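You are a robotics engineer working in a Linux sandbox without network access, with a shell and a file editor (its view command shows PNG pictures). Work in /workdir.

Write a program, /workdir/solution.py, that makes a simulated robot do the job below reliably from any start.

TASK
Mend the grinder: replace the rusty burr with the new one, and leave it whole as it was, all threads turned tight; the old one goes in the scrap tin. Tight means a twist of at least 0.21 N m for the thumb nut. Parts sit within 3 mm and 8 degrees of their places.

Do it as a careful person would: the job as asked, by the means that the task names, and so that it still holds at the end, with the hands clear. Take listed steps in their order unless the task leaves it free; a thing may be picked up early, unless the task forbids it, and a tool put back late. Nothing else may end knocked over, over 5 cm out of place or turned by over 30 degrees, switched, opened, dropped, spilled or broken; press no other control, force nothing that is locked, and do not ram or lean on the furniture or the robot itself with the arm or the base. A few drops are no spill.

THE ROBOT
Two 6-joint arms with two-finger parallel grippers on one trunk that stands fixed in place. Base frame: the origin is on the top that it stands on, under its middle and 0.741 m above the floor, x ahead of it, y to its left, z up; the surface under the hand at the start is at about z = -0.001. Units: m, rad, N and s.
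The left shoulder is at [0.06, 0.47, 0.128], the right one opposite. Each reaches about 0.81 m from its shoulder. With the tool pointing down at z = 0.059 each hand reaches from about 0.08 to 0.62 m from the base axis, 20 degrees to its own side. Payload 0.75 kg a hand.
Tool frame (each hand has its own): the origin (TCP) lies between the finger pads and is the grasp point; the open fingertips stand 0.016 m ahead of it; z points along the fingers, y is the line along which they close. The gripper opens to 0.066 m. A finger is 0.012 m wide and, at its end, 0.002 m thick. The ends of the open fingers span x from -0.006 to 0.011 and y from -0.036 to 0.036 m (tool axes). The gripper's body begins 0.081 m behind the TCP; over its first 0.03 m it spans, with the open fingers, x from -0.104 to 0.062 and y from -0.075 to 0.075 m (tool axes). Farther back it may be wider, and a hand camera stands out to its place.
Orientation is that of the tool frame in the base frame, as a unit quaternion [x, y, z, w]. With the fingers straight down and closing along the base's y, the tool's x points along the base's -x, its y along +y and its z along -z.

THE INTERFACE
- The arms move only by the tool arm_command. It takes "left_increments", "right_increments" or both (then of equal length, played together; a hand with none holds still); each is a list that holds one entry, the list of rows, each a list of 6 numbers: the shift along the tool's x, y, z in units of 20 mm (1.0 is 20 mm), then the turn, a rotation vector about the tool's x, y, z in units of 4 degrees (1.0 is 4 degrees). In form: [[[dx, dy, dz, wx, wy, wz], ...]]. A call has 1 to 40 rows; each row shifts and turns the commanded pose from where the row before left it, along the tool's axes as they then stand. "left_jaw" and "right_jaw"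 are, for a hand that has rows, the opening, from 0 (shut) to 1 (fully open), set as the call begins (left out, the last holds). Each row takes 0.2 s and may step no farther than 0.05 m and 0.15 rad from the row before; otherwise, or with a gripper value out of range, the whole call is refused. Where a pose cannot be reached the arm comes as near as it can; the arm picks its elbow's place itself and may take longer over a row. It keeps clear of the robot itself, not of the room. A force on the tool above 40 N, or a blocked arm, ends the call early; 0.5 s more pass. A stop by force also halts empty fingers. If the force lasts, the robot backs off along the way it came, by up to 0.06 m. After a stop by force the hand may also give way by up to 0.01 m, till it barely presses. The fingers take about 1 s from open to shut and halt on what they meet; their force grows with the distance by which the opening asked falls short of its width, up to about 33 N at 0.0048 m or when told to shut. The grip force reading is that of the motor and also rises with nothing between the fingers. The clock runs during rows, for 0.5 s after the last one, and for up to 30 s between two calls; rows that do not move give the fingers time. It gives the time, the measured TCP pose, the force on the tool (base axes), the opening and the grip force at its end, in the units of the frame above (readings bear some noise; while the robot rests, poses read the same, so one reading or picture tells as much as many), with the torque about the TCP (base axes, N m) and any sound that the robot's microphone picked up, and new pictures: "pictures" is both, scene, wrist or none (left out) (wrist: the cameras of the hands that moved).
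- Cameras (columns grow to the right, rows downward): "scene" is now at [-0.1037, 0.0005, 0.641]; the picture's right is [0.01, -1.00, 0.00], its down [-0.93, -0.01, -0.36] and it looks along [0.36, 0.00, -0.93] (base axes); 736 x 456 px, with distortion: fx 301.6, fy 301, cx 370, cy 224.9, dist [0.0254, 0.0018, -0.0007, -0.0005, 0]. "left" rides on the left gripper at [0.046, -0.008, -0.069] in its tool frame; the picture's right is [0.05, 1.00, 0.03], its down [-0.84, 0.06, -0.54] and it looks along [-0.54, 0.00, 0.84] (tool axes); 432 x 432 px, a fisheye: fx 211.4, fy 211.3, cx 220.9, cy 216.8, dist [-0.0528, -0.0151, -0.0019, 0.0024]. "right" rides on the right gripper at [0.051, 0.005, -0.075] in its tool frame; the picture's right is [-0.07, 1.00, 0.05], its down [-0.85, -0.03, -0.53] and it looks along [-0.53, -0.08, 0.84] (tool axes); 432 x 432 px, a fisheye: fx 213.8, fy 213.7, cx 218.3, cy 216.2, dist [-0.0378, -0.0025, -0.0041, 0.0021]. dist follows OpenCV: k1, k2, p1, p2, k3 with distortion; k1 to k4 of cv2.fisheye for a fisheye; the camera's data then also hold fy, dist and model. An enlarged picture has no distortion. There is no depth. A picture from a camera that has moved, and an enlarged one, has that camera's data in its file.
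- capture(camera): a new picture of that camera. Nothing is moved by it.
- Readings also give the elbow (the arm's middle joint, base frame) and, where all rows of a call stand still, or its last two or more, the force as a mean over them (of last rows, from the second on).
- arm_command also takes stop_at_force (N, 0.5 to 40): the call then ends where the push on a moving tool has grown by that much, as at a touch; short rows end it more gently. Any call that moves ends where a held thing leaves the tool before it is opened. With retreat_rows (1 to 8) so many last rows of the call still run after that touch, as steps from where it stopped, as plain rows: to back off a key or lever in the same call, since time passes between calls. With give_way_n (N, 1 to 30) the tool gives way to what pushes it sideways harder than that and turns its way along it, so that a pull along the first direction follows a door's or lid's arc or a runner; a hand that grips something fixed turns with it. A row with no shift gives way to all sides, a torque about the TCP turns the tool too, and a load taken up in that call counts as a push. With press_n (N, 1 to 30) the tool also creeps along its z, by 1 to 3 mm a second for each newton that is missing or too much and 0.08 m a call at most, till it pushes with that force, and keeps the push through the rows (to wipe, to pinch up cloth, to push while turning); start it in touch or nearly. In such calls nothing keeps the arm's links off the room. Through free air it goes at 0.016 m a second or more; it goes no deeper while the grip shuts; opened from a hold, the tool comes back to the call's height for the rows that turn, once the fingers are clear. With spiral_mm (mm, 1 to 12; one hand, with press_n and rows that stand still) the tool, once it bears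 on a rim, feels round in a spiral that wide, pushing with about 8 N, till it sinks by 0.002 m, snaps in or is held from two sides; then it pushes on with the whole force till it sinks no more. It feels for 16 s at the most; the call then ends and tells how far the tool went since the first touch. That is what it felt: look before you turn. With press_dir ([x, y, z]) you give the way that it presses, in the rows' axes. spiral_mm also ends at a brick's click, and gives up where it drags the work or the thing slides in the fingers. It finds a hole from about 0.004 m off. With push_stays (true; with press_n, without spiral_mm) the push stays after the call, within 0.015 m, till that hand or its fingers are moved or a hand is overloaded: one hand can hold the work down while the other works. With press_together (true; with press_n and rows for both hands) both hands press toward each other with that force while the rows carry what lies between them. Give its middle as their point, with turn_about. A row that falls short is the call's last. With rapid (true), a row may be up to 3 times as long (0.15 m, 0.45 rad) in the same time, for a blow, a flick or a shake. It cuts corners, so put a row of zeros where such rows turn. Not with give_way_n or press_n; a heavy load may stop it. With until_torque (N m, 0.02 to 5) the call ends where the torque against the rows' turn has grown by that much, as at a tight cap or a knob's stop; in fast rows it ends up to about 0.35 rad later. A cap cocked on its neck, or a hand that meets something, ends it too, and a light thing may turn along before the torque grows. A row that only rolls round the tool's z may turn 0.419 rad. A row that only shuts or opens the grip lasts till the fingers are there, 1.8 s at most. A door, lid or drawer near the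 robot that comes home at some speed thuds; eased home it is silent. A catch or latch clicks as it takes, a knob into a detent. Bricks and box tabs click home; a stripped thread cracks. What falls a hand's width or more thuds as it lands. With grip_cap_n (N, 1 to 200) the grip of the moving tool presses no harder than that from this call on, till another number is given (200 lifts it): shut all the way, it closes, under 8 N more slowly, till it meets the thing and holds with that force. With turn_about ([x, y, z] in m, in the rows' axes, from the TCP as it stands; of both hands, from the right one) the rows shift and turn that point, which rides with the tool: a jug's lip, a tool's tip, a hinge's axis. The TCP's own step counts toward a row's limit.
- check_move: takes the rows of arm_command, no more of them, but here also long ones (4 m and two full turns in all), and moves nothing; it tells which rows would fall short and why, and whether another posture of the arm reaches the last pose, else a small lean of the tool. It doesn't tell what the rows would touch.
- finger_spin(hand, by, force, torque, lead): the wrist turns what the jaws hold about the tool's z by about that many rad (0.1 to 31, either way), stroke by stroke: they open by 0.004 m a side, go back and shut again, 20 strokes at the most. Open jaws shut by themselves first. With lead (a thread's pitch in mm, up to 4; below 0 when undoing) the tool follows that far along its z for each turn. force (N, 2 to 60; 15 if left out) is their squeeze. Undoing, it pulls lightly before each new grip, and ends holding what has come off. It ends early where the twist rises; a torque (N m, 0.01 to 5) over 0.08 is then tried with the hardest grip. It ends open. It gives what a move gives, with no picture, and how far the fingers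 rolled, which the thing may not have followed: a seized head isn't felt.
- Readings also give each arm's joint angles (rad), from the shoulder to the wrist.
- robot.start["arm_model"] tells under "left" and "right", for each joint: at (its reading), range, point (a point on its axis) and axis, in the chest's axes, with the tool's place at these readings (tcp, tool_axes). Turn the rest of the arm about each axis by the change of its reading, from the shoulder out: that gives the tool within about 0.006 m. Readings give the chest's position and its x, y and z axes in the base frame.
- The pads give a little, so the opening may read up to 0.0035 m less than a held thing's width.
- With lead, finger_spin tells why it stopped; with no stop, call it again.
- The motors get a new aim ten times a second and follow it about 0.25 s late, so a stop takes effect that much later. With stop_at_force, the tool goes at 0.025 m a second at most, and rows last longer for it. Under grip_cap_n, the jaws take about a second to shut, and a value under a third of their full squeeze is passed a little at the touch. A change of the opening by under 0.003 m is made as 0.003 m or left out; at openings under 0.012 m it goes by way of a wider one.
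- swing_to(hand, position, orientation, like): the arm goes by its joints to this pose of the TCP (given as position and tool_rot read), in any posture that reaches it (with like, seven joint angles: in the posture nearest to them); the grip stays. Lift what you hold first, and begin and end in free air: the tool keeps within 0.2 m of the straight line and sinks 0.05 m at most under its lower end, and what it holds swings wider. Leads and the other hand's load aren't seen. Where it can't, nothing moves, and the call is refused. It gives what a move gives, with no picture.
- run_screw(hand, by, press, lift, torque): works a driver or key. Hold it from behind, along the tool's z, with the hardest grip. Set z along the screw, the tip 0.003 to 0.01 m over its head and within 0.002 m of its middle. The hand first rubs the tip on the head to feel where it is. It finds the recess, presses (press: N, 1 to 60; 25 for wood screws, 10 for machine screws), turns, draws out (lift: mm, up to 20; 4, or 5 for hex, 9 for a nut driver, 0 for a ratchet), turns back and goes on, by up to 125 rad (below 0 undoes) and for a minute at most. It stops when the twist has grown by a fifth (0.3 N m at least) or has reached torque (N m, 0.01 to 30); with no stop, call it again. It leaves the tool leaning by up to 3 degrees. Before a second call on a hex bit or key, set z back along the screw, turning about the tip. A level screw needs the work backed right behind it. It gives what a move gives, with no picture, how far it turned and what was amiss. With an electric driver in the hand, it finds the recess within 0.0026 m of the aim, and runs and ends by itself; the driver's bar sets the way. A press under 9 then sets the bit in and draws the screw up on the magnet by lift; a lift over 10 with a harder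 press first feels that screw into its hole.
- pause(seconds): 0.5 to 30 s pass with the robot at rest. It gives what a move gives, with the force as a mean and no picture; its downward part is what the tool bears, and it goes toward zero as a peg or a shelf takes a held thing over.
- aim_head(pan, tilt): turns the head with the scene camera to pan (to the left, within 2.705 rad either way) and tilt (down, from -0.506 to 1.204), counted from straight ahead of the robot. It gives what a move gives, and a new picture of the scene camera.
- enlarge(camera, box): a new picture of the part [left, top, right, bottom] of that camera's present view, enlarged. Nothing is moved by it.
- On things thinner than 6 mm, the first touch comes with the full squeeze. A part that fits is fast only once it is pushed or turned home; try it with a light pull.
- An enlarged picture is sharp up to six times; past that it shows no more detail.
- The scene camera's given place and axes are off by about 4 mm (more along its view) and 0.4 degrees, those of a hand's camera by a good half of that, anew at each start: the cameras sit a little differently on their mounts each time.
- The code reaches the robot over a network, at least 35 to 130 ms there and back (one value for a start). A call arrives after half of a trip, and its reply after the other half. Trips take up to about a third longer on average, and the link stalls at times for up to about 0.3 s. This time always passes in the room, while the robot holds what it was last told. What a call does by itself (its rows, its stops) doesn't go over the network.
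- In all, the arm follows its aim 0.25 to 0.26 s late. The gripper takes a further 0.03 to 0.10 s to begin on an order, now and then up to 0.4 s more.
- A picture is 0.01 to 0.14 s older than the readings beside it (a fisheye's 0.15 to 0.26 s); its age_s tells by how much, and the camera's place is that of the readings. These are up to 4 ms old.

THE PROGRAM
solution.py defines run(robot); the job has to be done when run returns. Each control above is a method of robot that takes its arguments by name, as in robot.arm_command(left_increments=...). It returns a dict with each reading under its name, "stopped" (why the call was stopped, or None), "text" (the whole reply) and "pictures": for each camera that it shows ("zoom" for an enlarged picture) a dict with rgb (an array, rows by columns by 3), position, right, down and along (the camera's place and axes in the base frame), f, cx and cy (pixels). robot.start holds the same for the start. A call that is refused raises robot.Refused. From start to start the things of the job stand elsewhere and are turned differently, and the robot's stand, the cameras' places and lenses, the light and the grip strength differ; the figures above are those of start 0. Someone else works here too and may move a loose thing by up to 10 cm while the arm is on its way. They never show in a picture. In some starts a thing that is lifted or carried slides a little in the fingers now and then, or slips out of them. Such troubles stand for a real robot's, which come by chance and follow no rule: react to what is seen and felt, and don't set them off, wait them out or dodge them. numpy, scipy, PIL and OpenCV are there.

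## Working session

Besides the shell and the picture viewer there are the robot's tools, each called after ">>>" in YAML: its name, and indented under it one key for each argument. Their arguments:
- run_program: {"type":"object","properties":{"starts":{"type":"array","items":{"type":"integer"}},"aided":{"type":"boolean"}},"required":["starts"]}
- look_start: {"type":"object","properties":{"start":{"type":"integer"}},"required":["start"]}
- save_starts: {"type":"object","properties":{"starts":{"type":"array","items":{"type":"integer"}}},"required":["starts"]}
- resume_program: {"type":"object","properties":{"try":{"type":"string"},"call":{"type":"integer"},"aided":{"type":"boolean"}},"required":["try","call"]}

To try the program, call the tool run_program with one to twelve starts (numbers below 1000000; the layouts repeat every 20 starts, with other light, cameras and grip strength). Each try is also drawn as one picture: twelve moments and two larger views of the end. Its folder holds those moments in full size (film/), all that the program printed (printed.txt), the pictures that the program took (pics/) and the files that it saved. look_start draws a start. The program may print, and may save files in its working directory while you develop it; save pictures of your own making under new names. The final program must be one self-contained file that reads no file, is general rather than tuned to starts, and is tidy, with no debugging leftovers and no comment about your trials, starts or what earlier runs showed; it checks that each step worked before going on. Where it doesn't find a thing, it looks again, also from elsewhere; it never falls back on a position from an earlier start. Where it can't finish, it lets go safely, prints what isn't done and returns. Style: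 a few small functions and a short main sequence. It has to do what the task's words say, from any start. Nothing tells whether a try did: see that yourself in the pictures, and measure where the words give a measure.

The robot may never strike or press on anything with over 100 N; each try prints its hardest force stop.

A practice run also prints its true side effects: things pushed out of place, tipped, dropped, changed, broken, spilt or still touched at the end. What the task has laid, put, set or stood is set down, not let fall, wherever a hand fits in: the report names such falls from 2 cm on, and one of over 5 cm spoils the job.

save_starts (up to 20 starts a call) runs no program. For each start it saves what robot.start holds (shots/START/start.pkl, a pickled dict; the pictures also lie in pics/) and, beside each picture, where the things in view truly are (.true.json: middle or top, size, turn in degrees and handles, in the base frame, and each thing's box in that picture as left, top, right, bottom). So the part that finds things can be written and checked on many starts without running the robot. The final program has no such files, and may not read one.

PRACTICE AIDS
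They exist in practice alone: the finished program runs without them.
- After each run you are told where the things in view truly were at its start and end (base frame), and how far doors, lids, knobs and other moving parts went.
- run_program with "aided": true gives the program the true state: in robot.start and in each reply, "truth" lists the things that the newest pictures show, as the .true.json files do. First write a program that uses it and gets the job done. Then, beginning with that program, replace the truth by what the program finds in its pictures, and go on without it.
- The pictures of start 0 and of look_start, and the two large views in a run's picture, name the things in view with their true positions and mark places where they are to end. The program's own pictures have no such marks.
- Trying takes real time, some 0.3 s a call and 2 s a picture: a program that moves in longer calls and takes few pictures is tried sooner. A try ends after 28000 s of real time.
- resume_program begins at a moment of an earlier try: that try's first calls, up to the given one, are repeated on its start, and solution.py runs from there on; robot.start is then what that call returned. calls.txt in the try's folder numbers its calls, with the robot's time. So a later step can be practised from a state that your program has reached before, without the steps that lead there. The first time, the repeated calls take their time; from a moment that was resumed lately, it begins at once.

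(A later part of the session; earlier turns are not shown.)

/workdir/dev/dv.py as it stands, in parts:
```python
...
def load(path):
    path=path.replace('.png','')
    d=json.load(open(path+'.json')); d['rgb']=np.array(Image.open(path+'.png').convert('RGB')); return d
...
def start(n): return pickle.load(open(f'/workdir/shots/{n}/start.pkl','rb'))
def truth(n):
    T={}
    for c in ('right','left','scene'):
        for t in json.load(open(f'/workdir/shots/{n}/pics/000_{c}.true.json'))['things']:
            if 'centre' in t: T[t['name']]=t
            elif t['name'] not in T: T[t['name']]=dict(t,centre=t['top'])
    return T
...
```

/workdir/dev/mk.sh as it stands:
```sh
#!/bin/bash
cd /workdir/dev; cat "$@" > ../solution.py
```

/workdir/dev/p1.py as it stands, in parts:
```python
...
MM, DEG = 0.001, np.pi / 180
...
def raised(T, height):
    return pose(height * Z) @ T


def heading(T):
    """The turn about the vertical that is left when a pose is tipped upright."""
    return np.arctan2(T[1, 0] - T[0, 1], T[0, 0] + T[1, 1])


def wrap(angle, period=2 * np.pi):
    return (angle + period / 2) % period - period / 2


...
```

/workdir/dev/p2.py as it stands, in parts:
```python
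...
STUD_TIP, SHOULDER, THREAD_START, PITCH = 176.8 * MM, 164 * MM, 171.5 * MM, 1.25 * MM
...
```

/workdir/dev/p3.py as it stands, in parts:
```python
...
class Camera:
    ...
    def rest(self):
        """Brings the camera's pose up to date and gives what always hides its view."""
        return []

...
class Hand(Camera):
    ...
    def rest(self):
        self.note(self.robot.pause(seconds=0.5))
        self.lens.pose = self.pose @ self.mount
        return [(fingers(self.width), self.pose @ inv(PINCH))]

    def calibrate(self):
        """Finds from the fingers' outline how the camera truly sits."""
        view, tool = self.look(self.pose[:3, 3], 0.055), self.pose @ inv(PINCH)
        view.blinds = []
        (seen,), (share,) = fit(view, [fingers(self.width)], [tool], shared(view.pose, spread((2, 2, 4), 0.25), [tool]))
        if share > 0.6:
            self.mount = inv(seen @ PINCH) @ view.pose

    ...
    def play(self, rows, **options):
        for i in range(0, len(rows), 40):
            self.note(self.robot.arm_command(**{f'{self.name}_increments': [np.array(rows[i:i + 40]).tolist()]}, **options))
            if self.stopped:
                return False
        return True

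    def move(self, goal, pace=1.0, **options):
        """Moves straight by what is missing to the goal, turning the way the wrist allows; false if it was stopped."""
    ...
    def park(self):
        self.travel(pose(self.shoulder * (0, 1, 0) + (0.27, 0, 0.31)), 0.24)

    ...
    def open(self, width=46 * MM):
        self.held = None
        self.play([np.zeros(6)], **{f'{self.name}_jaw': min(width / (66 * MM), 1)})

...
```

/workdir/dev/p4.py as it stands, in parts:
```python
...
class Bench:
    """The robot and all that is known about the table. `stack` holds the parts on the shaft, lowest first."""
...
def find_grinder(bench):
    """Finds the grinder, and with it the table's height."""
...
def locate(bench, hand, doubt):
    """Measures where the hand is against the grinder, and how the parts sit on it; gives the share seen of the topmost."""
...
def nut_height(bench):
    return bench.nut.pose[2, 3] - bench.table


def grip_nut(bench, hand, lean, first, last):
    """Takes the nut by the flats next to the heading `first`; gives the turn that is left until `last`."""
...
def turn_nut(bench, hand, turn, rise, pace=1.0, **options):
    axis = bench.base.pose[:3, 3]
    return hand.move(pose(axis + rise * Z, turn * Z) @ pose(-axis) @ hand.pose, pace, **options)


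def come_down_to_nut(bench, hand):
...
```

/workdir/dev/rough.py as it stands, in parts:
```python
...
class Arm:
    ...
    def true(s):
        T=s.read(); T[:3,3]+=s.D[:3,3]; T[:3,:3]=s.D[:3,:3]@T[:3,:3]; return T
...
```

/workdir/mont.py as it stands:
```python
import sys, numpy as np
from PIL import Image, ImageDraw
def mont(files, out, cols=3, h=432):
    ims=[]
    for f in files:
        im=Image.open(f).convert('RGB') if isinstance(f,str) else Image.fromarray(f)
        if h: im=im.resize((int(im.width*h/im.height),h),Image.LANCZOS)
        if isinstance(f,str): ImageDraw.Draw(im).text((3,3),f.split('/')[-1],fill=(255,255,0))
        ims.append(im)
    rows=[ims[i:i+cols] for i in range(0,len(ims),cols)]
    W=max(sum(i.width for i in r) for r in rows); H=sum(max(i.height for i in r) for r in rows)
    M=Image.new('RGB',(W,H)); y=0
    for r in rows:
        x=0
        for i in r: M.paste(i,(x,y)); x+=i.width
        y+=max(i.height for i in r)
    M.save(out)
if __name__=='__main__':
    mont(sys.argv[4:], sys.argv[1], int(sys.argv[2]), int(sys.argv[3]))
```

```bash
cd /workdir; grep -n "" runs/012_start2/dev.log | tail -75 | cut -c1-220
```

```text
396:  TRUE new bu[ 142 -187   21]y61t0 brass [168 -74 113]y-89t0 grinde[ -13 -145  207]y-63t2 thumb [  -3 -176    7]y-60t0 rusty [168 -74  96]y-89t0 scrap [103 155  13]y-85t0
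397:c190 t322 r play<move<lower (-23.6,-117.3,200.3|h97.9 t-1.2,0.7) P(37.7,-192.7,190.2|h26.1 t0.7,0.3) F[2 6 0] M-0.27 w26.5 
398:  TRUE new bu[ 142 -187   21]y61t0 brass [168 -74 113]y-89t0 grinde[ -13 -145  207]y-63t2 thumb [  -3 -176    7]y-60t0 rusty [168 -74  96]y-89t0 scrap [103 155  13]y-85t0
399:c191 t323 r play<move<lower (-23.6,-117.3,200.3|h97.9 t-1.2,0.7) P(37.7,-192.7,190.2|h26.1 t0.7,0.3) F[ 2  5 -2] M-0.31 w26.5 
400:  TRUE new bu[ 142 -187   21]y61t0 brass [168 -74 113]y-89t0 grinde[ -13 -145  207]y-63t2 thumb [  -3 -176    7]y-60t0 rusty [168 -74  96]y-89t0 scrap [103 155  13]y-85t0
401:c192 t324 r play<move<lower (-23.6,-117.3,200.3|h97.9 t-1.2,0.7) P(37.7,-192.7,190.2|h26.1 t0.7,0.3) F[2 4 0] M-0.29 w26.5 
402:  TRUE new bu[ 142 -187   21]y61t0 brass [168 -74 113]y-89t0 grinde[ -13 -145  207]y-63t2 thumb [  -3 -176    7]y-60t0 rusty [168 -74  96]y-89t0 scrap [103 155  13]y-85t0
403:c193 t325 r play<move<lower (-23.6,-117.3,200.3|h97.9 t-1.2,0.7) P(37.7,-192.7,190.2|h26.1 t0.7,0.3) F[ 3  5 -1] M-0.25 w26.5 
404:  TRUE new bu[ 142 -187   21]y61t0 brass [168 -74 113]y-89t0 grinde[ -13 -145  207]y-63t2 thumb [  -3 -176    7]y-60t0 rusty [168 -74  96]y-89t0 scrap [103 155  13]y-85t0
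405:c194 t326 r play<move<lower (-23.6,-117.3,200.3|h97.9 t-1.2,0.7) P(37.7,-192.7,190.2|h26.1 t0.7,0.3) F[ 2  5 -1] M-0.30 w26.5 
406:  TRUE new bu[ 142 -187   21]y61t0 brass [168 -74 113]y-89t0 grinde[ -13 -145  207]y-63t2 thumb [  -3 -176    7]y-60t0 rusty [168 -74  96]y-89t0 scrap [103 155  13]y-85t0
407:c195 t326 r play<move<lower (-23.6,-117.3,200.3|h97.9 t-1.2,0.7) P(37.7,-192.7,190.2|h26.1 t0.7,0.3) F[1 6 0] M-0.26 w26.5 
408:  TRUE new bu[ 142 -187   21]y61t0 brass [168 -74 113]y-89t0 grinde[ -13 -145  207]y-63t2 thumb [  -3 -176    7]y-60t0 rusty [168 -74  96]y-89t0 scrap [103 155  13]y-85t0
409:c196 t327 r play<move<lower (-23.6,-117.3,200.3|h97.9 t-1.2,0.7) P(37.7,-192.7,190.2|h26.1 t0.7,0.3) F[2 5 0] M-0.23 w26.5 
410:  TRUE new bu[ 142 -187   21]y61t0 brass [168 -74 113]y-89t0 grinde[ -13 -145  207]y-63t2 thumb [  -3 -176    7]y-60t0 rusty [168 -74  96]y-89t0 scrap [103 155  13]y-85t0
411:c197 t328 r play<move<lower (-23.6,-117.3,200.3|h97.9 t-1.2,0.7) P(37.7,-192.7,190.2|h26.1 t0.7,0.3) F[ 2  5 -1] M-0.27 w26.5 
412:  TRUE new bu[ 142 -187   21]y61t0 brass [168 -74 113]y-89t0 grinde[ -13 -145  207]y-63t2 thumb [  -3 -176    7]y-60t0 rusty [168 -74  96]y-89t0 scrap [103 155  13]y-85t0
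413:c198 t329 r play<move<lower (-23.6,-117.3,200.3|h97.9 t-1.2,0.7) P(37.7,-192.7,190.2|h26.1 t0.7,0.3) F[2 5 0] M-0.20 w26.5 
414:  TRUE new bu[ 142 -187   21]y61t0 brass [168 -74 113]y-89t0 grinde[ -13 -145  207]y-63t2 thumb [  -3 -176    7]y-60t0 rusty [168 -74  96]y-89t0 scrap [103 155  13]y-85t0
415:c199 t330 r play<move<lower (-23.6,-117.3,200.3|h97.9 t-1.2,0.7) P(37.7,-192.7,190.2|h26.1 t0.7,0.3) F[ 2  5 -1] M-0.26 w26.5 
416:  TRUE new bu[ 142 -187   21]y61t0 brass [168 -74 113]y-89t0 grinde[ -13 -145  207]y-63t2 thumb [  -3 -176    7]y-60t0 rusty [168 -74  96]y-89t0 scrap [103 155  13]y-85t0
417:c200 t330 r play<move<lower (-23.6,-117.3,200.3|h97.9 t-1.2,0.7) P(37.7,-192.7,190.2|h26.1 t0.7,0.3) F[3 5 0] M-0.27 w26.5 
418:  TRUE new bu[ 142 -187   21]y61t0 brass [168 -74 113]y-89t0 grinde[ -13 -145  207]y-63t2 thumb [  -3 -176    7]y-60t0 rusty [168 -74  96]y-89t0 scrap [103 155  13]y-85t0
419:c201 t331 r play<move<lower (-23.6,-117.3,200.3|h97.9 t-1.2,0.7) P(37.7,-192.7,190.2|h26.1 t0.7,0.3) F[2 5 0] M-0.25 w26.5 
420:  TRUE new bu[ 142 -187   21]y61t0 brass [168 -74 113]y-89t0 grinde[ -13 -145  207]y-63t2 thumb [  -3 -176    7]y-60t0 rusty [168 -74  96]y-89t0 scrap [103 155  13]y-85t0
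421:c202 t332 r play<move<lower (-23.6,-117.3,200.3|h97.9 t-1.2,0.7) P(37.7,-192.7,190.2|h26.1 t0.7,0.3) F[2 5 0] M-0.28 w26.5 
422:  TRUE new bu[ 142 -187   21]y61t0 brass [168 -74 113]y-89t0 grinde[ -13 -145  207]y-63t2 thumb [  -3 -176    7]y-60t0 rusty [168 -74  96]y-89t0 scrap [103 155  13]y-85t0
423:c203 t333 r play<move<lower (-23.6,-117.3,200.3|h97.9 t-1.2,0.7) P(37.7,-192.7,190.2|h26.1 t0.7,0.3) F[ 2  6 -1] M-0.24 w26.5 
424:  TRUE new bu[ 142 -187   21]y61t0 brass [168 -74 113]y-89t0 grinde[ -13 -145  207]y-63t2 thumb [  -3 -176    7]y-60t0 rusty [168 -74  96]y-89t0 scrap [103 155  13]y-85t0
425:c204 t333 r play<move<lower (-23.6,-117.3,200.3|h97.9 t-1.2,0.7) P(37.7,-192.7,190.2|h26.1 t0.7,0.3) F[2 5 0] M-0.29 w26.5 
426:  TRUE new bu[ 142 -187   21]y61t0 brass [168 -74 113]y-89t0 grinde[ -13 -145  207]y-63t2 thumb [  -3 -176    7]y-60t0 rusty [168 -74  96]y-89t0 scrap [103 155  13]y-85t0
427:c205 t334 r play<move<lower (-23.6,-117.3,200.3|h97.9 t-1.2,0.7) P(37.7,-192.7,190.2|h26.1 t0.7,0.3) F[3 5 0] M-0.27 w26.5 
428:  TRUE new bu[ 142 -187   21]y61t0 brass [168 -74 113]y-89t0 grinde[ -13 -145  207]y-63t2 thumb [  -3 -176    7]y-60t0 rusty [168 -74  96]y-89t0 scrap [103 155  13]y-85t0
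429:c206 t335 r play<move<lower (-23.6,-117.4,200.3|h97.9 t-1.2,0.7) P(37.8,-192.7,190.2|h26.1 t0.7,0.3) F[2 5 0] M-0.27 w26.5 
430:  TRUE new bu[ 142 -187   21]y61t0 brass [168 -74 113]y-89t0 grinde[ -13 -145  207]y-63t2 thumb [  -3 -176    7]y-60t0 rusty [168 -74  96]y-89t0 scrap [103 155  13]y-85t0
431:c207 t336 r play<move<lower (-23.6,-117.4,200.3|h97.9 t-1.2,0.7) P(37.8,-192.7,190.2|h26.1 t0.7,0.3) F[2 5 0] M-0.26 w26.5 
432:  TRUE new bu[ 142 -187   21]y61t0 brass [168 -74 113]y-89t0 grinde[ -13 -145  207]y-63t2 thumb [  -3 -176    7]y-60t0 rusty [168 -74  96]y-89t0 scrap [103 155  13]y-85t0
433:c208 t337 r play<move<lower (-23.6,-117.4,200.3|h97.9 t-1.2,0.7) P(37.8,-192.7,190.2|h26.1 t0.7,0.3) F[2 5 0] M-0.23 w26.5 
434:  TRUE new bu[ 142 -187   21]y61t0 brass [168 -74 113]y-89t0 grinde[ -13 -145  207]y-63t2 thumb [  -3 -176    7]y-60t0 rusty [168 -74  96]y-89t0 scrap [103 155  13]y-85t0
435:c209 t337 r play<move<lower (-23.6,-117.4,200.3|h97.9 t-1.2,0.7) P(37.8,-192.7,190.2|h26.1 t0.7,0.3) F[ 2  5 -1] M-0.25 w26.5 
436:  TRUE new bu[ 142 -187   21]y61t0 brass [168 -74 113]y-89t0 grinde[ -13 -145  207]y-63t2 thumb [  -3 -176    7]y-60t0 rusty [168 -74  96]y-89t0 scrap [103 155  13]y-85t0
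437:c210 t338 r play<move<lower (-23.6,-117.4,200.3|h97.9 t-1.2,0.7) P(37.8,-192.7,190.2|h26.1 t0.7,0.3) F[ 2  5 -1] M-0.28 w26.5 
438:  TRUE new bu[ 142 -187   21]y61t0 brass [168 -74 113]y-89t0 grinde[ -13 -145  207]y-63t2 thumb [  -3 -176    7]y-60t0 rusty [168 -74  96]y-89t0 scrap [103 155  13]y-85t0
439:c211 t339 r play<move<lower (-23.6,-117.4,200.3|h97.9 t-1.2,0.7) P(37.8,-192.7,190.2|h26.1 t0.7,0.3) F[ 2  5 -1] M-0.26 w26.5 
440:  TRUE new bu[ 142 -187   21]y61t0 brass [168 -74 113]y-89t0 grinde[ -13 -145  207]y-63t2 thumb [  -3 -176    7]y-60t0 rusty [168 -74  96]y-89t0 scrap [103 155  13]y-85t0
441:c212 t340 r play<move<lower (-23.6,-117.4,200.3|h97.9 t-1.2,0.7) P(37.8,-192.7,190.2|h26.1 t0.7,0.3) F[3 4 0] M-0.25 w26.5 
442:  TRUE new bu[ 142 -187   21]y61t0 brass [168 -74 113]y-89t0 grinde[ -13 -145  207]y-63t2 thumb [  -3 -176    7]y-60t0 rusty [168 -74  96]y-89t0 scrap [103 155  13]y-85t0
443:c213 t340 r play<move<lower (-23.6,-117.4,200.3|h97.9 t-1.2,0.7) P(37.8,-192.7,190.2|h26.1 t0.7,0.3) F[2 5 0] M-0.29 w26.5 
444:  TRUE new bu[ 142 -187   21]y61t0 brass [168 -74 113]y-89t0 grinde[ -13 -145  207]y-63t2 thumb [  -3 -176    7]y-60t0 rusty [168 -74  96]y-89t0 scrap [103 155  13]y-85t0
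445:c214 t341 r play<move<lower (-23.6,-117.4,200.3|h97.9 t-1.2,0.7) P(37.8,-192.7,190.2|h26.1 t0.7,0.3) F[1 5 0] M-0.27 w26.5 
446:  TRUE new bu[ 142 -187   21]y61t0 brass [168 -74 113]y-89t0 grinde[ -13 -145  207]y-63t2 thumb [  -3 -176    7]y-60t0 rusty [168 -74  96]y-89t0 scrap [103 155  13]y-85t0
447:c215 t342 r play<move<lower (-23.6,-117.4,200.3|h97.9 t-1.2,0.7) P(37.8,-192.7,190.2|h26.1 t0.7,0.3) F[2 4 0] M-0.26 w26.5 
448:  TRUE new bu[ 142 -187   21]y61t0 brass [168 -74 113]y-89t0 grinde[ -13 -145  207]y-63t2 thumb [  -3 -176    7]y-60t0 rusty [168 -74  96]y-89t0 scrap [103 155  13]y-85t0
449:c216 t343 r play<move<lower (-23.6,-117.4,200.3|h97.9 t-1.2,0.7) P(37.8,-192.7,190.2|h26.1 t0.7,0.3) F[ 4  5 -1] M-0.26 w26.5 
450:  TRUE new bu[ 142 -187   21]y61t0 brass [168 -74 113]y-89t0 grinde[ -13 -145  207]y-63t2 thumb [  -3 -176    7]y-60t0 rusty [168 -74  96]y-89t0 scrap [103 155  13]y-85t0
451:c217 t344 r play<move<lower (-23.6,-117.4,200.3|h97.9 t-1.2,0.7) P(37.8,-192.7,190.2|h26.1 t0.7,0.3) F[ 2  4 -1] M-0.29 w26.5 
452:  TRUE new bu[ 142 -187   21]y61t0 brass [168 -74 113]y-89t0 grinde[ -13 -145  207]y-63t2 thumb [  -3 -176    7]y-60t0 rusty [168 -74  96]y-89t0 scrap [103 155  13]y-85t0
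453:c218 t344 r play<move<lower (-23.6,-117.4,200.3|h97.9 t-1.2,0.7) P(37.8,-192.7,190.2|h26.1 t0.7,0.3) F[2 5 0] M-0.24 w26.5 
454:  TRUE new bu[ 142 -187   21]y61t0 brass [168 -74 113]y-89t0 grinde[ -13 -145  207]y-63t2 thumb [  -3 -176    7]y-60t0 rusty [168 -74  96]y-89t0 scrap [103 155  13]y-85t0
455:c219 t345 r play<move<lower (-23.6,-117.4,200.3|h97.9 t-1.2,0.7) P(37.8,-192.7,190.2|h26.1 t0.7,0.3) F[2 5 0] M-0.28 w26.5 
456:  TRUE new bu[ 142 -187   21]y61t0 brass [168 -74 113]y-89t0 grinde[ -13 -145  207]y-63t2 thumb [  -3 -176    7]y-60t0 rusty [168 -74  96]y-89t0 scrap [103 155  13]y-85t0
457:c220 t346 r play<move<lower (-23.6,-117.4,200.3|h97.9 t-1.2,0.7) P(37.8,-192.7,190.2|h26.1 t0.7,0.3) F[2 6 0] M-0.26 w26.5 
458:  TRUE new bu[ 142 -187   21]y61t0 brass [168 -74 113]y-89t0 grinde[ -13 -145  207]y-63t2 thumb [  -3 -176    7]y-60t0 rusty [168 -74  96]y-89t0 scrap [103 155  13]y-85t0
459:c221 t347 r play<move<lower (-23.6,-117.4,200.3|h97.9 t-1.2,0.7) P(37.8,-192.7,190.2|h26.1 t0.7,0.3) F[ 2  5 -1] M-0.24 w26.5 
460:  TRUE new bu[ 142 -187   21]y61t0 brass [168 -74 113]y-89t0 grinde[ -13 -145  207]y-63t2 thumb [  -3 -176    7]y-60t0 rusty [168 -74  96]y-89t0 scrap [103 155  13]y-85t0
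461:c222 t348 r play<move<lower (-23.6,-117.4,200.3|h97.9 t-1.2,0.7) P(37.8,-192.7,190.2|h26.1 t0.7,0.3) F[2 6 0] M-0.27 w26.5 
462:  TRUE new bu[ 142 -187   21]y61t0 brass [168 -74 113]y-89t0 grinde[  0 -92  16]y1t86 thumb [   0 -195   13]y8t90 rusty [168 -74  96]y-89t0 scrap [103 155  13]y-85t0
463:c223 t349 r play<open<set_down (-23.2,-117.1,200.4|h97.9 t-1.2,0.7) H(37.0,-192.5,199.2|h-173.5 t-1.2,0.7) F[ 1 -1  0] M-0.03 w45.6  thud
464:  TRUE new bu[ 142 -187   21]y61t0 brass [168 -74 113]y-89t0 grinde[ -1 -90  12]y2t81 thumb [   0 -195   13]y8t90 rusty [168 -74  96]y-89t0 scrap [103 155  13]y-85t0
465:c224 t351 r play<move<set_down (-31.6,-120.2,247.0|h100.1 t-1.3,0.9) H(39.9,-200.9,245.8|h-171.3 t-1.3,0.9) F[ 0 -1 -5] M0.02 w45.6 
466:  TRUE new bu[ 142 -187   21]y61t0 brass [168 -74 113]y-89t0 grinde[ -1 -90  12]y2t81 thumb [   0 -195   13]y8t90 rusty [168 -74  96]y-89t0 scrap [103 155  13]y-85t0
467:c225 t352 r rest<look<sight (-31.6,-120.2,247.2|h100.1 t-1.3,0.9) H(39.9,-200.9,246.0|h-171.3 t-1.3,0.9) F[ 0  0 -5] M-0.01 w45.6 
468:  TRUE new bu[ 142 -187   21]y61t0 brass [168 -74 113]y-89t0 grinde[ -1 -90  12]y2t81 thumb [   0 -195   13]y8t90 rusty [168 -74  96]y-89t0 scrap [103 155  13]y-85t0
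469:  FIT43 c226 sight<set_down<bring crank 0.35 (3.3,13.3,6.5|h18.3 t-0.1,-0.0)
470:TROUBLE c226 the crank did not stay where it was put
```

```bash
cd /workdir; ls runs/012_start2/pics | tail -30; cat runs/012_start2/printed.txt | cut -c1-600; ls runs/012_start2/film
```

```text
091_zoom.json
091_zoom.png
100_zoom.json
100_zoom.png
109_zoom.json
109_zoom.png
121_scene.json
121_scene.png
124_zoom.json
124_zoom.png
128_zoom.json
128_zoom.png
139_zoom.json
139_zoom.png
144_zoom.json
144_zoom.png
163_zoom.json
163_zoom.png
166_scene.json
166_scene.png
169_zoom.json
169_zoom.png
173_zoom.json
173_zoom.png
185_zoom.json
185_zoom.png
189_zoom.json
189_zoom.png
256_zoom.json
256_zoom.png
[c226] the crank did not stay where it was put
real 339s cpu 30s
00_0s.png
01_7s.png
02_38s.png
03_55s.png
04_83s.png
05_109s.png
06_153s.png
07_188s.png
08_225s.png
09_250s.png
10_305s.png
11_352s.png
```

```bash
cd /workdir; grep -v TRUE runs/012_start2/dev.log | awk '/^c12[0-9] |^c13[0-9] |^c14[0-9] |^c15[0-9] |^c16[0-3] |^c18[0-9] |FIT3[2-9]|FIT4/' | cut -c1-200; sed -n '186,192p' runs/012_start2/calls.txt | cut -c1-600
```

```text
  FIT4 c9 fit_grinder<find_grinder<survey base 0.74 (0.1,-0.0,0.1|h1.5 t0.1,0.0) burr 0.84 (0.1,-0.1,0.1|h1.6 t0.1,-0.0) hopper 0.88 (0.1,-0.2,0.1|h2.0 t0.1,0.1) crank 0.31 (0.1,-0.2,-0.1|h2.5 t0.1,-0
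  FIT32 c81 fit_grinder<locate<grip_nut base 0.85 (-0.3,0.1,0.1|h-0.0 t-0.0,-0.0) burr 0.39 (-0.4,0.1,0.1|h-0.0 t0.1,-0.0) hopper 0.95 (-0.2,0.2,0.2|h-0.1 t-0.0,-0.0) crank 0.95 (-0.6,0.1,-0.4|h-0.0 t
  FIT33 c88 fit_grinder<locate<grip_nut base 0.85 (0.2,-0.1,-0.0|h0.0 t0.0,-0.0) burr 0.39 (0.2,-0.2,-0.0|h0.0 t0.1,-0.0) hopper 0.96 (0.3,-0.0,-0.0|h0.0 t0.0,0.0) crank 0.97 (0.0,-0.1,-0.5|h0.0 t0.3,
  FIT34 c101 fit_grinder<locate<face_grinder base 0.80 (1.4,-2.8,-0.9|h-0.4 t-0.4,-0.2) burr 0.95 (1.1,-2.3,-0.9|h-0.4 t-0.4,-0.2) hopper 0.95 (1.1,-2.1,-0.8|h-1.3 t-0.4,-0.1) crank 0.82 (0.9,-1.6,-1.
  FIT35 c105 fit_grinder<locate<take_off base 0.81 (1.3,2.1,0.7|h0.2 t0.3,-0.2) burr 0.36 (1.1,1.8,0.7|h0.2 t0.2,-0.2) hopper 0.97 (0.9,1.8,0.8|h-0.4 t0.3,-0.2) crank 0.84 (0.8,1.6,0.3|h0.1 t0.5,-0.4)
  FIT36 c115 see_held<set_down<bring nut 0.72 (0.6,-0.1,0.9|h-0.7 t-1.0,-1.4)
  FIT37 c119 see_held<set_down<bring nut 0.66 (-0.5,0.2,-0.6|h-0.1 t0.7,1.3)
c120 t253 r play<move<lower (3.5,-182.4,35.5|h98.3 t0.1,-0.0) P(102.3,-167.4,25.3|h29.1 t-0.0,-0.0) F[ 0 -4 -1] M0.03 w28.1 
c121 t253 r play<move<lower (3.4,-180.0,34.1|h98.0 t0.0,-0.4) P(99.8,-167.4,23.9|h28.8 t0.2,0.3) F[1 0 3] M-0.03 w28.1 
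c122 t254 r play<move<lower (3.7,-180.4,30.8|h97.8 t0.0,-0.3) P(100.2,-167.2,20.6|h28.6 t0.1,0.2) F[-1  1  3] M-0.03 w28.1 
c123 t255 r play<move<lower (4.8,-180.0,28.1|h97.5 t0.0,-0.5) P(99.9,-166.1,17.9|h28.3 t0.2,0.3) F[0 1 3] M-0.06 w28.1 
c124 t256 r play<move<lower (4.8,-180.8,25.2|h97.5 t-0.0,-0.0) P(100.7,-166.0,15.0|h28.3 t0.1,-0.1) F[0 0 3] M0.01 w28.1 
c125 t257 r play<move<lower (5.1,-180.7,23.8|h97.6 t-0.0,-0.0) P(100.6,-165.7,13.6|h28.4 t0.1,-0.1) F[0 0 3] M-0.08 w28.1 
c126 t257 r play<move<lower (4.3,-180.8,22.0|h98.1 t0.3,-0.2) P(100.6,-166.6,11.8|h28.9 t-0.1,0.2) F[0 2 4] M0.04 w28.1 
c127 t258 r play<move<lower (3.8,-180.7,19.2|h98.2 t0.3,-0.2) P(100.5,-167.1,9.0|h29.0 t-0.1,0.2) F[1 2 3] M0.07 w28.1 
c128 t259 r play<move<lower (3.9,-181.0,16.5|h97.6 t0.2,0.0) P(100.9,-167.0,6.3|h28.4 t-0.2,-0.1) F[1 0 1] M0.00 w28.1 
c129 t260 r play<move<lower (3.9,-180.6,15.4|h97.7 t0.2,0.0) P(100.5,-167.0,5.2|h28.5 t-0.2,-0.1) F[0 0 2] M-0.06 w28.1 
c130 t260 r play<move<lower (3.6,-179.8,13.4|h97.8 t0.2,0.0) P(99.7,-167.3,3.2|h28.6 t-0.2,-0.1) F[0 1 3] M-0.04 w28.1 
c131 t261 r play<move<lower (4.0,-180.8,12.1|h97.8 t0.2,0.0) P(100.7,-166.9,1.9|h28.6 t-0.2,-0.1) F[0 1 3] M-0.03 w28.1 
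c132 t262 r play<move<lower (4.1,-181.0,10.1|h97.9 t0.2,-0.1) P(100.9,-166.8,-0.1|h28.7 t-0.1,0.1) F[-1  2  4] M-0.06 w28.1 
c133 t263 r play<move<lower (4.2,-181.0,9.6|h97.9 t0.2,-0.1) P(100.9,-166.7,-0.6|h28.7 t-0.1,0.1) F[ 1 -1 11] M-0.07 w28.1 
c134 t264 r play<open<set_down (3.6,-180.7,8.4|h98.0 t0.2,-0.3) H(101.3,-167.2,7.2|h-173.4 t0.2,-0.3) F[ 0 -2  7] M-0.02 w46.0 
c135 t266 r play<move<set_down (4.0,-187.0,49.2|h98.0 t0.1,1.5) H(107.6,-167.0,48.0|h-173.4 t0.1,1.5) F[-1  0 -6] M-0.06 w46.0 
c136 t267 r rest<look<sight (3.7,-186.1,50.1|h98.0 t0.0,1.4) H(106.7,-167.2,48.9|h-173.4 t0.0,1.4) F[ 0  0 -6] M-0.07 w46.0 
  FIT38 c137 sight<set_down<bring nut 0.73 (-0.3,-0.4,0.5|h0.4 t-0.2,-0.5)
c138 t270 r play<move<travel (3.6,-186.1,237.8|h98.3 t0.1,1.5) H(106.7,-167.3,236.6|h-173.1 t0.1,1.5) F[ 0  1 -4] M-0.01 w46.0 
c139 t274 r play<move<travel (265.8,-472.9,307.8|h-0.1 t1.9,1.2) H(399.7,87.9,306.6|h88.6 t1.9,1.2) F[-4  1 -5] M0.00 w46.0 
c141 t279 r play<move<travel (163.3,-117.1,236.5|h74.2 t-1.0,-4.8) H(41.6,-6.0,235.3|h162.8 t-1.0,-4.8) F[-1 -3 -1] M-0.01 w46.0 
c142 t280 r rest<look<locate (163.5,-116.6,236.6|h74.2 t-1.0,-4.8) H(41.1,-5.8,235.4|h162.8 t-1.0,-4.8) F[ 0 -2  1] M0.00 w46.0 
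  FIT39 c143 fit_grinder<locate<face_grinder base 0.80 (-1.1,-2.6,-0.1|h-0.1 t-0.4,0.1) burr 0.85 (-1.0,-2.1,-0.2|h-0.1 t-0.3,0.2) hopper 0.91 (-0.9,-2.0,-0.1|h0.2 t-0.3,0.2) crank 0.91 (-0.7,-1.5,-0.
c144 t282 r play<open<take_off (164.6,-117.3,236.8|h74.3 t-1.4,-4.8) H(41.8,-4.7,235.5|h163.0 t-1.4,-4.8) F[-1 -1  0] M-0.03 w46.0 
c145 t283 r play<move<travel (168.2,-76.1,205.9|h71.6 t-0.4,-0.1) H(0.7,-0.1,204.7|h160.3 t-0.4,-0.1) F[-2 -8 -5] M0.01 w46.0 
c146 t284 r rest<look<locate (168.2,-75.7,206.0|h71.6 t-0.3,-0.3) H(0.3,-0.1,204.8|h160.3 t-0.3,-0.3) F[-2 -9 -5] M0.01 w46.0 
  FIT40 c147 fit_grinder<locate<take_off base 0.91 (0.5,1.4,0.1|h-0.2 t0.3,-0.1) burr 0.67 (0.4,1.0,0.1|h-0.2 t0.4,-0.0) hopper 0.99 (0.4,1.2,0.3|h1.7 t0.4,0.1) crank 0.86 (0.4,0.7,-0.7|h-0.1 t0.5,0.5
c148 t286 r play<move<lower (168.7,-74.3,186.6|h71.9 t0.0,-0.6) H(-1.1,0.4,185.4|h160.6 t0.0,-0.6) F[0 2 4] M0.01 w46.0 
c149 t287 r play<move<lower (167.4,-74.0,174.6|h71.4 t0.3,0.1) H(-1.4,-0.9,173.3|h160.1 t0.3,0.1) F[1 1 5] M0.03 w46.0 
c150 t288 r play<move<lower (168.4,-75.1,170.7|h71.3 t-0.1,0.4) H(-0.3,0.1,169.5|h160.0 t-0.1,0.4) F[0 1 3] M-0.01 w46.0 
c151 t288 r play<move<lower (168.3,-75.7,167.9|h71.7 t-0.1,0.5) H(0.3,0.0,166.7|h160.4 t-0.1,0.5) F[1 1 3] M-0.05 w46.0 
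c152 t289 r play<move<lower (168.5,-75.4,165.6|h71.7 t-0.2,0.4) H(0.0,0.3,164.4|h160.4 t-0.2,0.4) F[0 1 3] M0.00 w46.0 
c153 t290 r play<move<lower (168.4,-75.2,163.5|h71.7 t-0.2,0.4) H(-0.2,0.2,162.3|h160.4 t-0.2,0.4) F[1 0 5] M-0.01 w46.0 
c154 t291 r play<close<take_off (168.8,-75.3,163.4|h71.7 t-0.1,0.5) H(-0.0,0.6,162.2|h160.4 t-0.1,0.5) F[-1  0  4] M-0.02 w26.5 
c155 t293 r play<move<lift (168.5,-76.6,175.2|h71.7 t-0.2,1.3) P(1.4,-0.3,165.1|h0.2 t0.0,-0.2) F[-1 -6 -4] M0.01 w26.5 
c156 t294 r play<move<lift (168.5,-75.5,197.1|h71.8 t-0.2,1.4) P(0.3,-0.3,187.0|h0.3 t-0.1,-0.3) F[ 0 -2 -5] M0.01 w26.5 
c157 t295 r rest<look<see_held (168.5,-75.6,197.1|h71.8 t-0.2,1.4) P(0.4,-0.3,187.0|h0.3 t-0.1,-0.3) F[ 0  2 -3] M0.01 w26.5 
  FIT41 c158 see_held<set_down<bring crank 0.83 (0.4,0.3,0.0|h-0.3 t-0.3,-0.0)
c159 t298 r play<move<travel (-23.5,-117.3,200.2|h98.1 t-1.2,0.7) P(37.7,-192.5,190.0|h26.3 t0.9,-0.1) F[3 5 0] M-0.26 w26.5 
c160 t299 r play<move<travel (-23.6,-117.3,200.2|h97.9 t-1.2,0.7) P(37.7,-192.6,190.0|h26.1 t0.9,-0.1) F[ 2  4 -1] M-0.23 w26.5 
c161 t300 r rest<look<see_held (-23.6,-117.3,200.2|h97.9 t-1.2,0.7) P(37.7,-192.6,190.0|h26.1 t0.9,-0.1) F[3 5 0] M-0.28 w26.5 
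  FIT42 c162 see_held<set_down<bring crank 0.81 (-0.1,-0.0,0.1|h0.0 t-0.1,0.3)
c163 t301 r play<move<lower (-23.6,-117.3,200.2|h97.9 t-1.2,0.7) P(37.7,-192.7,190.1|h26.1 t0.7,0.3) F[ 3  4 -1] M-0.25 w26.5 
c180 t314 r play<move<lower (-23.6,-117.3,200.3|h97.9 t-1.2,0.7) P(37.7,-192.7,190.2|h26.1 t0.7,0.3) F[2 4 0] M-0.30 w26.5 
c181 t315 r play<move<lower (-23.6,-117.3,200.3|h97.9 t-1.2,0.7) P(37.7,-192.7,190.2|h26.1 t0.7,0.3) F[2 5 0] M-0.25 w26.5 
c182 t316 r play<move<lower (-23.6,-117.3,200.3|h97.9 t-1.2,0.7) P(37.7,-192.7,190.2|h26.1 t0.7,0.3) F[ 3  6 -1] M-0.24 w26.5 
c183 t317 r play<move<lower (-23.6,-117.3,200.3|h97.9 t-1.2,0.7) P(37.7,-192.7,190.2|h26.1 t0.7,0.3) F[2 5 0] M-0.24 w26.5 
c184 t318 r play<move<lower (-23.6,-117.3,200.3|h97.9 t-1.2,0.7) P(37.7,-192.7,190.2|h26.1 t0.7,0.3) F[2 4 0] M-0.27 w26.5 
c185 t318 r play<move<lower (-23.6,-117.3,200.3|h97.9 t-1.2,0.7) P(37.7,-192.7,190.2|h26.1 t0.7,0.3) F[2 4 0] M-0.29 w26.5 
c186 t319 r play<move<lower (-23.6,-117.3,200.3|h97.9 t-1.2,0.7) P(37.7,-192.7,190.2|h26.1 t0.7,0.3) F[ 3  5 -1] M-0.26 w26.5 
c187 t320 r play<move<lower (-23.6,-117.3,200.3|h97.9 t-1.2,0.7) P(37.7,-192.7,190.2|h26.1 t0.7,0.3) F[ 2  5 -1] M-0.26 w26.5 
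c188 t321 r play<move<lower (-23.6,-117.3,200.3|h97.9 t-1.2,0.7) P(37.7,-192.7,190.2|h26.1 t0.7,0.3) F[2 5 0] M-0.26 w26.5 
c189 t322 r play<move<lower (-23.6,-117.3,200.3|h97.9 t-1.2,0.7) P(37.7,-192.7,190.2|h26.1 t0.7,0.3) F[ 3  5 -1] M-0.28 w26.5 
  FIT43 c226 sight<set_down<bring crank 0.35 (3.3,13.3,6.5|h18.3 t-0.1,-0.0)
186 319.3 s arm_command
187 320.0 s arm_command
188 320.8 s arm_command
189 321.6 s arm_command
190 322.4 s arm_command
191 323.2 s arm_command
192 324.0 s arm_command
```

```bash
cd /workdir; grep -l check_move runs/*/calls.txt; grep -h -i -m6 "short\|reach" runs/*/printed.txt | cut -c1-400 | head -20; ls dev dev/old; python3 -c "
import pickle
s=pickle.load(open('shots/2/start.pkl','rb'))
print(s.keys()); print(s['arm_model']['right'])
"
```

```text
runs/004_start4/calls.txt
right hand would fall short: row 2 (row 2: joint 5 at its end (1 is at the shoulder); short by 0.149 m and 0.0 rad; no clear posture reaches the last pose from here)
{'stopped': None, 'text': 'every row is in reach', 'every row is in reach': '', 'truth': [{'name': 'new burr', 'centre': [0.135, -0.167, 0.022], 'size': [0.038, 0.038, 0.044], 'yaw': 141.0, 'tilt': 0, 'foot_top_z': [0.0, 0.044]}, {'name': 'brass hopper', 'centre': [0.216, -0.067, 0.114], 'size': [0.092, 0.092, 0.078], 'yaw': -84.0, 'tilt': 0, 'foot_top_z': [0.075, 0.153]}, {'name': 'grinder handle
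dev:
ba.py
dv.py
e3.py
e4.py
e5.py
e6.py
em.pkl
em.py
f1.py
f2.py
f3.py
f4.py
f5.py
log.py
mk.sh
old
p1.py
p2.py
p3.py
p4.py
parts.py
rough.py
t1.py
vis.py

dev/old:
ba2.py
dv.py
e1.py
e2.py
m1.py
model0.py
parts.py
vis.py
dict_keys(['stopped', 'text', 't', 'left_position', 'left_tool_rot', 'left_ft_force', 'left_ft_torque', 'left_grip_width', 'left_grip_force', 'left_joint angles', 'left_elbow', 'right_position', 'right_tool_rot', 'right_ft_force', 'right_ft_torque', 'right_grip_width', 'right_grip_force', 'right_joint angles', 'right_elbow', 'chest position', 'chest axes', 'head pan, tilt', 'pictures', 'arm_model'])
{'at': [0.63181, -0.15882, 0.0, 1.32401, -0.00175, 1.98933, 0.62902], 'range': [[-3.05433, 3.05433], [-1.81514, 1.22173], [0.0, 0.0], [0.03491, 3.10669], [-3.05433, 3.05433], [-1.8326, 2.19911], [-3.05433, 3.05433]], 'point': [[0.06, -0.47, -0.048], [0.06, -0.47, 0.0], [0.06, -0.47, 0.0], [0.0692, -0.4633, 0.3057], [0.2175, -0.3547, 0.3846], [0.2916, -0.3005, 0.424], [0.2906, -0.3014, 0.3193]], 'axis': [[0.0, 0.0, 1.0], [-0.5906, 0.807, 0.0], [0.0, 0.0, 0.0], [-0.5906, 0.807, 0.0], [0.7415, 0.5427, 0.3945], [-0.59, 0.8074, -0.0016], [-0.0096, -0.009, -0.9999]], 'slides': [False, False, False, False, False, False, False], 'tcp': [0.2898, -0.3023, 0.2243], 'tool_axes': [[-1.0, -0.0013, 0.0088], [-0.0014, 1.0, -0.009], [-0.0088, -0.009, -0.9999]]}
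```

View /workdir/runs/012_start2/film/11_352s.png

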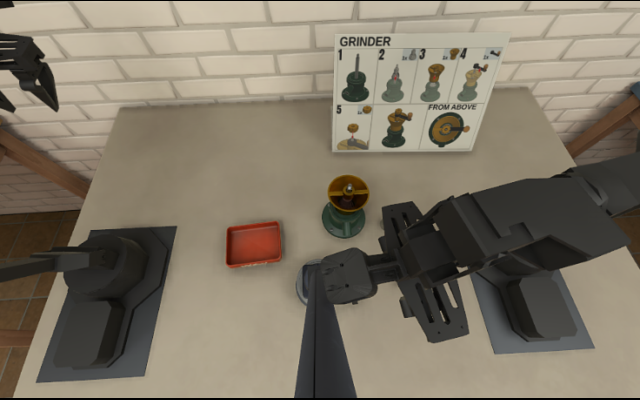

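```bash
cd /workdir/dev; cat > t2.py <<'E'
from dv import *
for n in range(20):
    T=truth(n); L=T['leaflet']
    g=np.array(T['brass hopper']['centre']); b=np.array(T['new burr']['centre']); t=np.array(T['scrap tin']['centre'])
    print(n,'g',g[:2],'b',b[:2],'t',t,T['scrap tin']['size'],T['scrap tin']['yaw'],'L',{k:v for k,v in L.items() if k in('centre','size','yaw','tilt','foot_top_z','top')})
print(json.load(open('/workdir/shots/2/pics/000_scene.true.json')))
E
python3 t2.py | cut -c1-330
```

```text
0 g [0.181 0.019] b [ 0.245 -0.106] t [0.112 0.29  0.013] [0.13, 0.1, 0.028] -56.0 L {'centre': [0.478, -0.184, 0.132], 'size': [0.42, 0.193, 0.265], 'yaw': -101.0, 'tilt': 0, 'foot_top_z': [-0.001, 0.264]}
1 g [ 0.172 -0.098] b [ 0.084 -0.23 ] t [0.118 0.096 0.004] [0.12, 0.09] -91.0 L {'centre': [0.401, -0.227, 0.133], 'size': [0.42, 0.193, 0.265], 'yaw': -95.0, 'tilt': 0, 'foot_top_z': [0.0, 0.265]}
2 g [ 0.168 -0.074] b [ 0.142 -0.187] t [0.103 0.155 0.003] [0.12, 0.09] -85.0 L {'centre': [0.468, -0.273, 0.131], 'size': [0.42, 0.193, 0.265], 'yaw': -93.0, 'tilt': 0, 'foot_top_z': [-0.001, 0.264]}
3 g [ 0.229 -0.115] b [ 0.193 -0.205] t [0.197 0.171 0.012] [0.13, 0.1, 0.028] -71.0 L {'centre': [0.493, -0.244, 0.131], 'size': [0.42, 0.193, 0.265], 'yaw': -96.0, 'tilt': 0, 'foot_top_z': [-0.002, 0.263]}
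4 g [ 0.216 -0.067] b [ 0.135 -0.167] t [0.303 0.194 0.014] [0.13, 0.1, 0.028] -121.0 L {'centre': [0.442, -0.202, 0.132], 'size': [0.42, 0.193, 0.265], 'yaw': -79.0, 'tilt': 0, 'foot_top_z': [0.0, 0.265]}
5 g [ 0.18  -0.082] b [ 0.24  -0.139] t [0.079 0.203 0.   ] [0.12, 0.09] -53.0 L {'centre': [0.479, -0.264, 0.128], 'size': [0.42, 0.193, 0.265], 'yaw': -90.0, 'tilt': 0, 'foot_top_z': [-0.004, 0.261]}Traceback (most recent call last):
  File "/workdir/dev/t2.py", line 3, in <module>
    T=truth(n); L=T['leaflet']
                  ~^^^^^^^^^^^
KeyError: 'leaflet'
```

```bash
cd /workdir/dev; cat > t2.py <<'E'
from dv import *
for n in range(20):
    T=truth(n); L=T.get('leaflet',{})
    g=np.array(T['brass hopper']['centre']); b=np.array(T['new burr']['centre']) if 'new burr' in T else np.zeros(3); t=np.array(T['scrap tin']['centre'])
    print(n,'g',g[:2],'b',b[:2],'t',t[:2],T['scrap tin']['yaw'],'L',L.get('centre'),L.get('yaw'), [k for k in T if k not in ('leaflet','brass hopper','new burr','scrap tin','rusty burr','thumb nut','grinder handle')])
E
python3 t2.py | cut -c1-200; python3 - <<'E'
import sys; sys.path.insert(0,'/workdir')
from mont import mont
import inspect; print(inspect.getsource(mont))
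E
```

```text
0 g [0.181 0.019] b [ 0.245 -0.106] t [0.112 0.29 ] -56.0 L [0.478, -0.184, 0.132] -101.0 []
1 g [ 0.172 -0.098] b [ 0.084 -0.23 ] t [0.118 0.096] -91.0 L [0.401, -0.227, 0.133] -95.0 []
2 g [ 0.168 -0.074] b [ 0.142 -0.187] t [0.103 0.155] -85.0 L [0.468, -0.273, 0.131] -93.0 []
3 g [ 0.229 -0.115] b [ 0.193 -0.205] t [0.197 0.171] -71.0 L [0.493, -0.244, 0.131] -96.0 []
4 g [ 0.216 -0.067] b [ 0.135 -0.167] t [0.303 0.194] -121.0 L [0.442, -0.202, 0.132] -79.0 []
5 g [ 0.18  -0.082] b [ 0.24  -0.139] t [0.079 0.203] -53.0 L [0.479, -0.264, 0.128] -90.0 []
6 g [ 0.376 -0.045] b [ 0.298 -0.115] t [0.35  0.134] -91.0 L None None []
7 g [ 0.331 -0.108] b [ 0.223 -0.089] t [0.234 0.152] -93.0 L [0.544, -0.388, 0.123] -98.0 []
8 g [ 0.332 -0.012] b [ 0.368 -0.135] t [0.179 0.14 ] -60.0 L [0.616, -0.14, 0.132] -73.0 []
9 g [ 0.323 -0.072] b [ 0.248 -0.194] t [0.315 0.206] -121.0 L [0.504, -0.321, 0.129] -86.0 []
10 g [ 0.172 -0.039] b [ 0.149 -0.279] t [0.148 0.155] -90.0 L [0.389, -0.281, 0.131] -95.0 []
11 g [ 0.303 -0.006] b [ 0.302 -0.113] t [0.194 0.128] -75.0 L [0.604, -0.211, 0.123] -95.0 []
12 g [0.149 0.002] b [ 0.068 -0.196] t [0.183 0.158] -96.0 L [0.434, -0.321, 0.123] -98.0 []
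13 g [0.214 0.006] b [ 0.036 -0.104] t [0.232 0.164] -122.0 L [0.537, -0.196, 0.131] -94.0 []
14 g [ 0.162 -0.098] b [ 0.143 -0.249] t [0.023 0.179] -35.0 L [0.439, -0.213, 0.126] -102.0 []
15 g [ 0.169 -0.015] b [ 0.103 -0.165] t [0.302 0.177] -49.0 L [0.388, -0.177, 0.128] -101.0 []
16 g [ 0.379 -0.031] b [ 0.335 -0.169] t [0.291 0.19 ] -92.0 L None None []
17 g [0.147 0.036] b [ 0.08  -0.076] t [0.111 0.21 ] -82.0 L [0.375, -0.223, 0.132] -83.0 []
18 g [ 0.348 -0.03 ] b [ 0.412 -0.168] t [0.228 0.162] -125.0 L [0.578, -0.178, 0.131] -95.0 []
19 g [ 0.344 -0.056] b [ 0.252 -0.204] t [0.233 0.223] -131.0 L [0.516, -0.315, 0.126] -87.0 []
def mont(files, out, cols=3, h=432):
    ims=[]
    for f in files:
        im=Image.open(f).convert('RGB') if isinstance(f,str) else Image.fromarray(f)
        if h: im=im.resize((int(im.width*h/im.height),h),Image.LANCZOS)
        if isinstance(f,str): ImageDraw.Draw(im).text((3,3),f.split('/')[-1],fill=(255,255,0))
        ims.append(im)
    rows=[ims[i:i+cols] for i in range(0,len(ims),cols)]
    W=max(sum(i.width for i in r) for r in rows); H=sum(max(i.height for i in r) for r in rows)
    M=Image.new('RGB',(W,H)); y=0
    for r in rows:
        x=0
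        for i in r: M.paste(i,(x,y)); x+=i.width
        y+=max(i.height for i in r)
    M.save(out)
```

```bash
cd /workdir/dev; python3 - <<'E'
from dv import *
ims=[cv2.resize(np.array(Image.open(f'/workdir/shots/{n}/pics/000_scene.png').convert('RGB')),(490,304),interpolation=cv2.INTER_AREA) for n in (1,4,6,8,9,13,16,17,19)]
Image.fromarray(np.vstack([np.hstack(ims[i:i+3]) for i in (0,3,6)])).save('/workdir/dev/v1.png')
E
```

```text
(no output)
```

View /workdir/dev/v1.png

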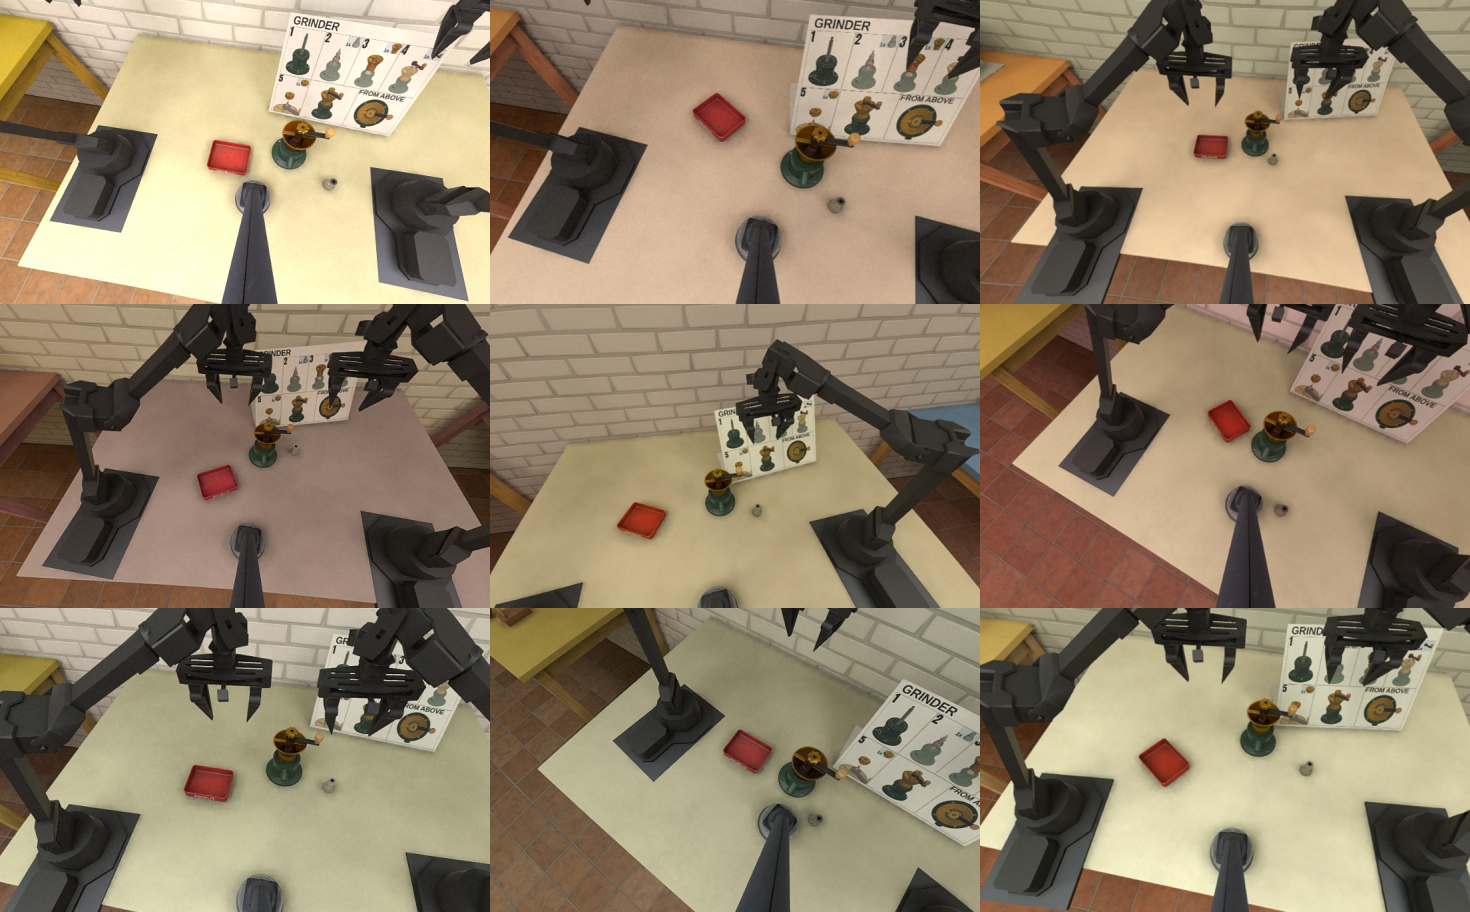

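```bash
cd /workdir/dev; cat > e7.py <<'E'


def run(robot):
    bench = Bench(robot)
    hand = bench.right
    hand.park(); hand.calibrate(); bench.left.park()
    find_grinder(bench)
    lean, (last, first) = come_down_to_nut(bench, hand)
    for k in range(6):
        turn = grip_nut(bench, hand, lean, first, last)
        h0 = heading(hand.pose)
        print('height', round(nut_height(bench) / MM, 2), 'turn', round(turn / DEG), 'M0', hand.torque[2])
        done = turn_nut(bench, hand, turn, PITCH * turn / (2 * np.pi), 0.6, until_torque=0.15)
        print('  went', round(wrap(heading(hand.pose) - h0) / DEG, 1), hand.stopped, 'M', hand.torque[2])
        if not done:
            break
        hand.open()
    hand.rest(); print('rest M', hand.torque[2])
    hand.open()
    hand.rest(); print('open M', hand.torque[2])
    grip_nut(bench, hand, lean, (first + last) / 2 + 0.6, last)
    h0 = heading(hand.pose); y0 = heading(bench.nut.pose)
    print('height', round(nut_height(bench) / MM, 2))
    out = []
    for i in range(30):
        hand.play([np.r_[0, 0, 0, 0, 0, 0.5], np.zeros(6), np.zeros(6), np.zeros(6)])
        out.append(f'{wrap(heading(hand.pose) - h0) / DEG:.1f}:{hand.torque[2]:.2f}')
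        if hand.stopped or abs(hand.torque[2]) > 0.42:
            break
    print(*out, hand.stopped)
    hand.open()
    locate(bench, hand, 2)
    print('nut turned', wrap(heading(bench.nut.pose) - heading(hand.pose) + (heading(hand.pose) - y0), 45 * DEG) / DEG, nut_height(bench) / MM)
    hand.move(raised(hand.pose, 0.04))
E
./mk.sh p1.py p2.py p3.py p4.py e7.py log.py
```

```text
(no output)
```

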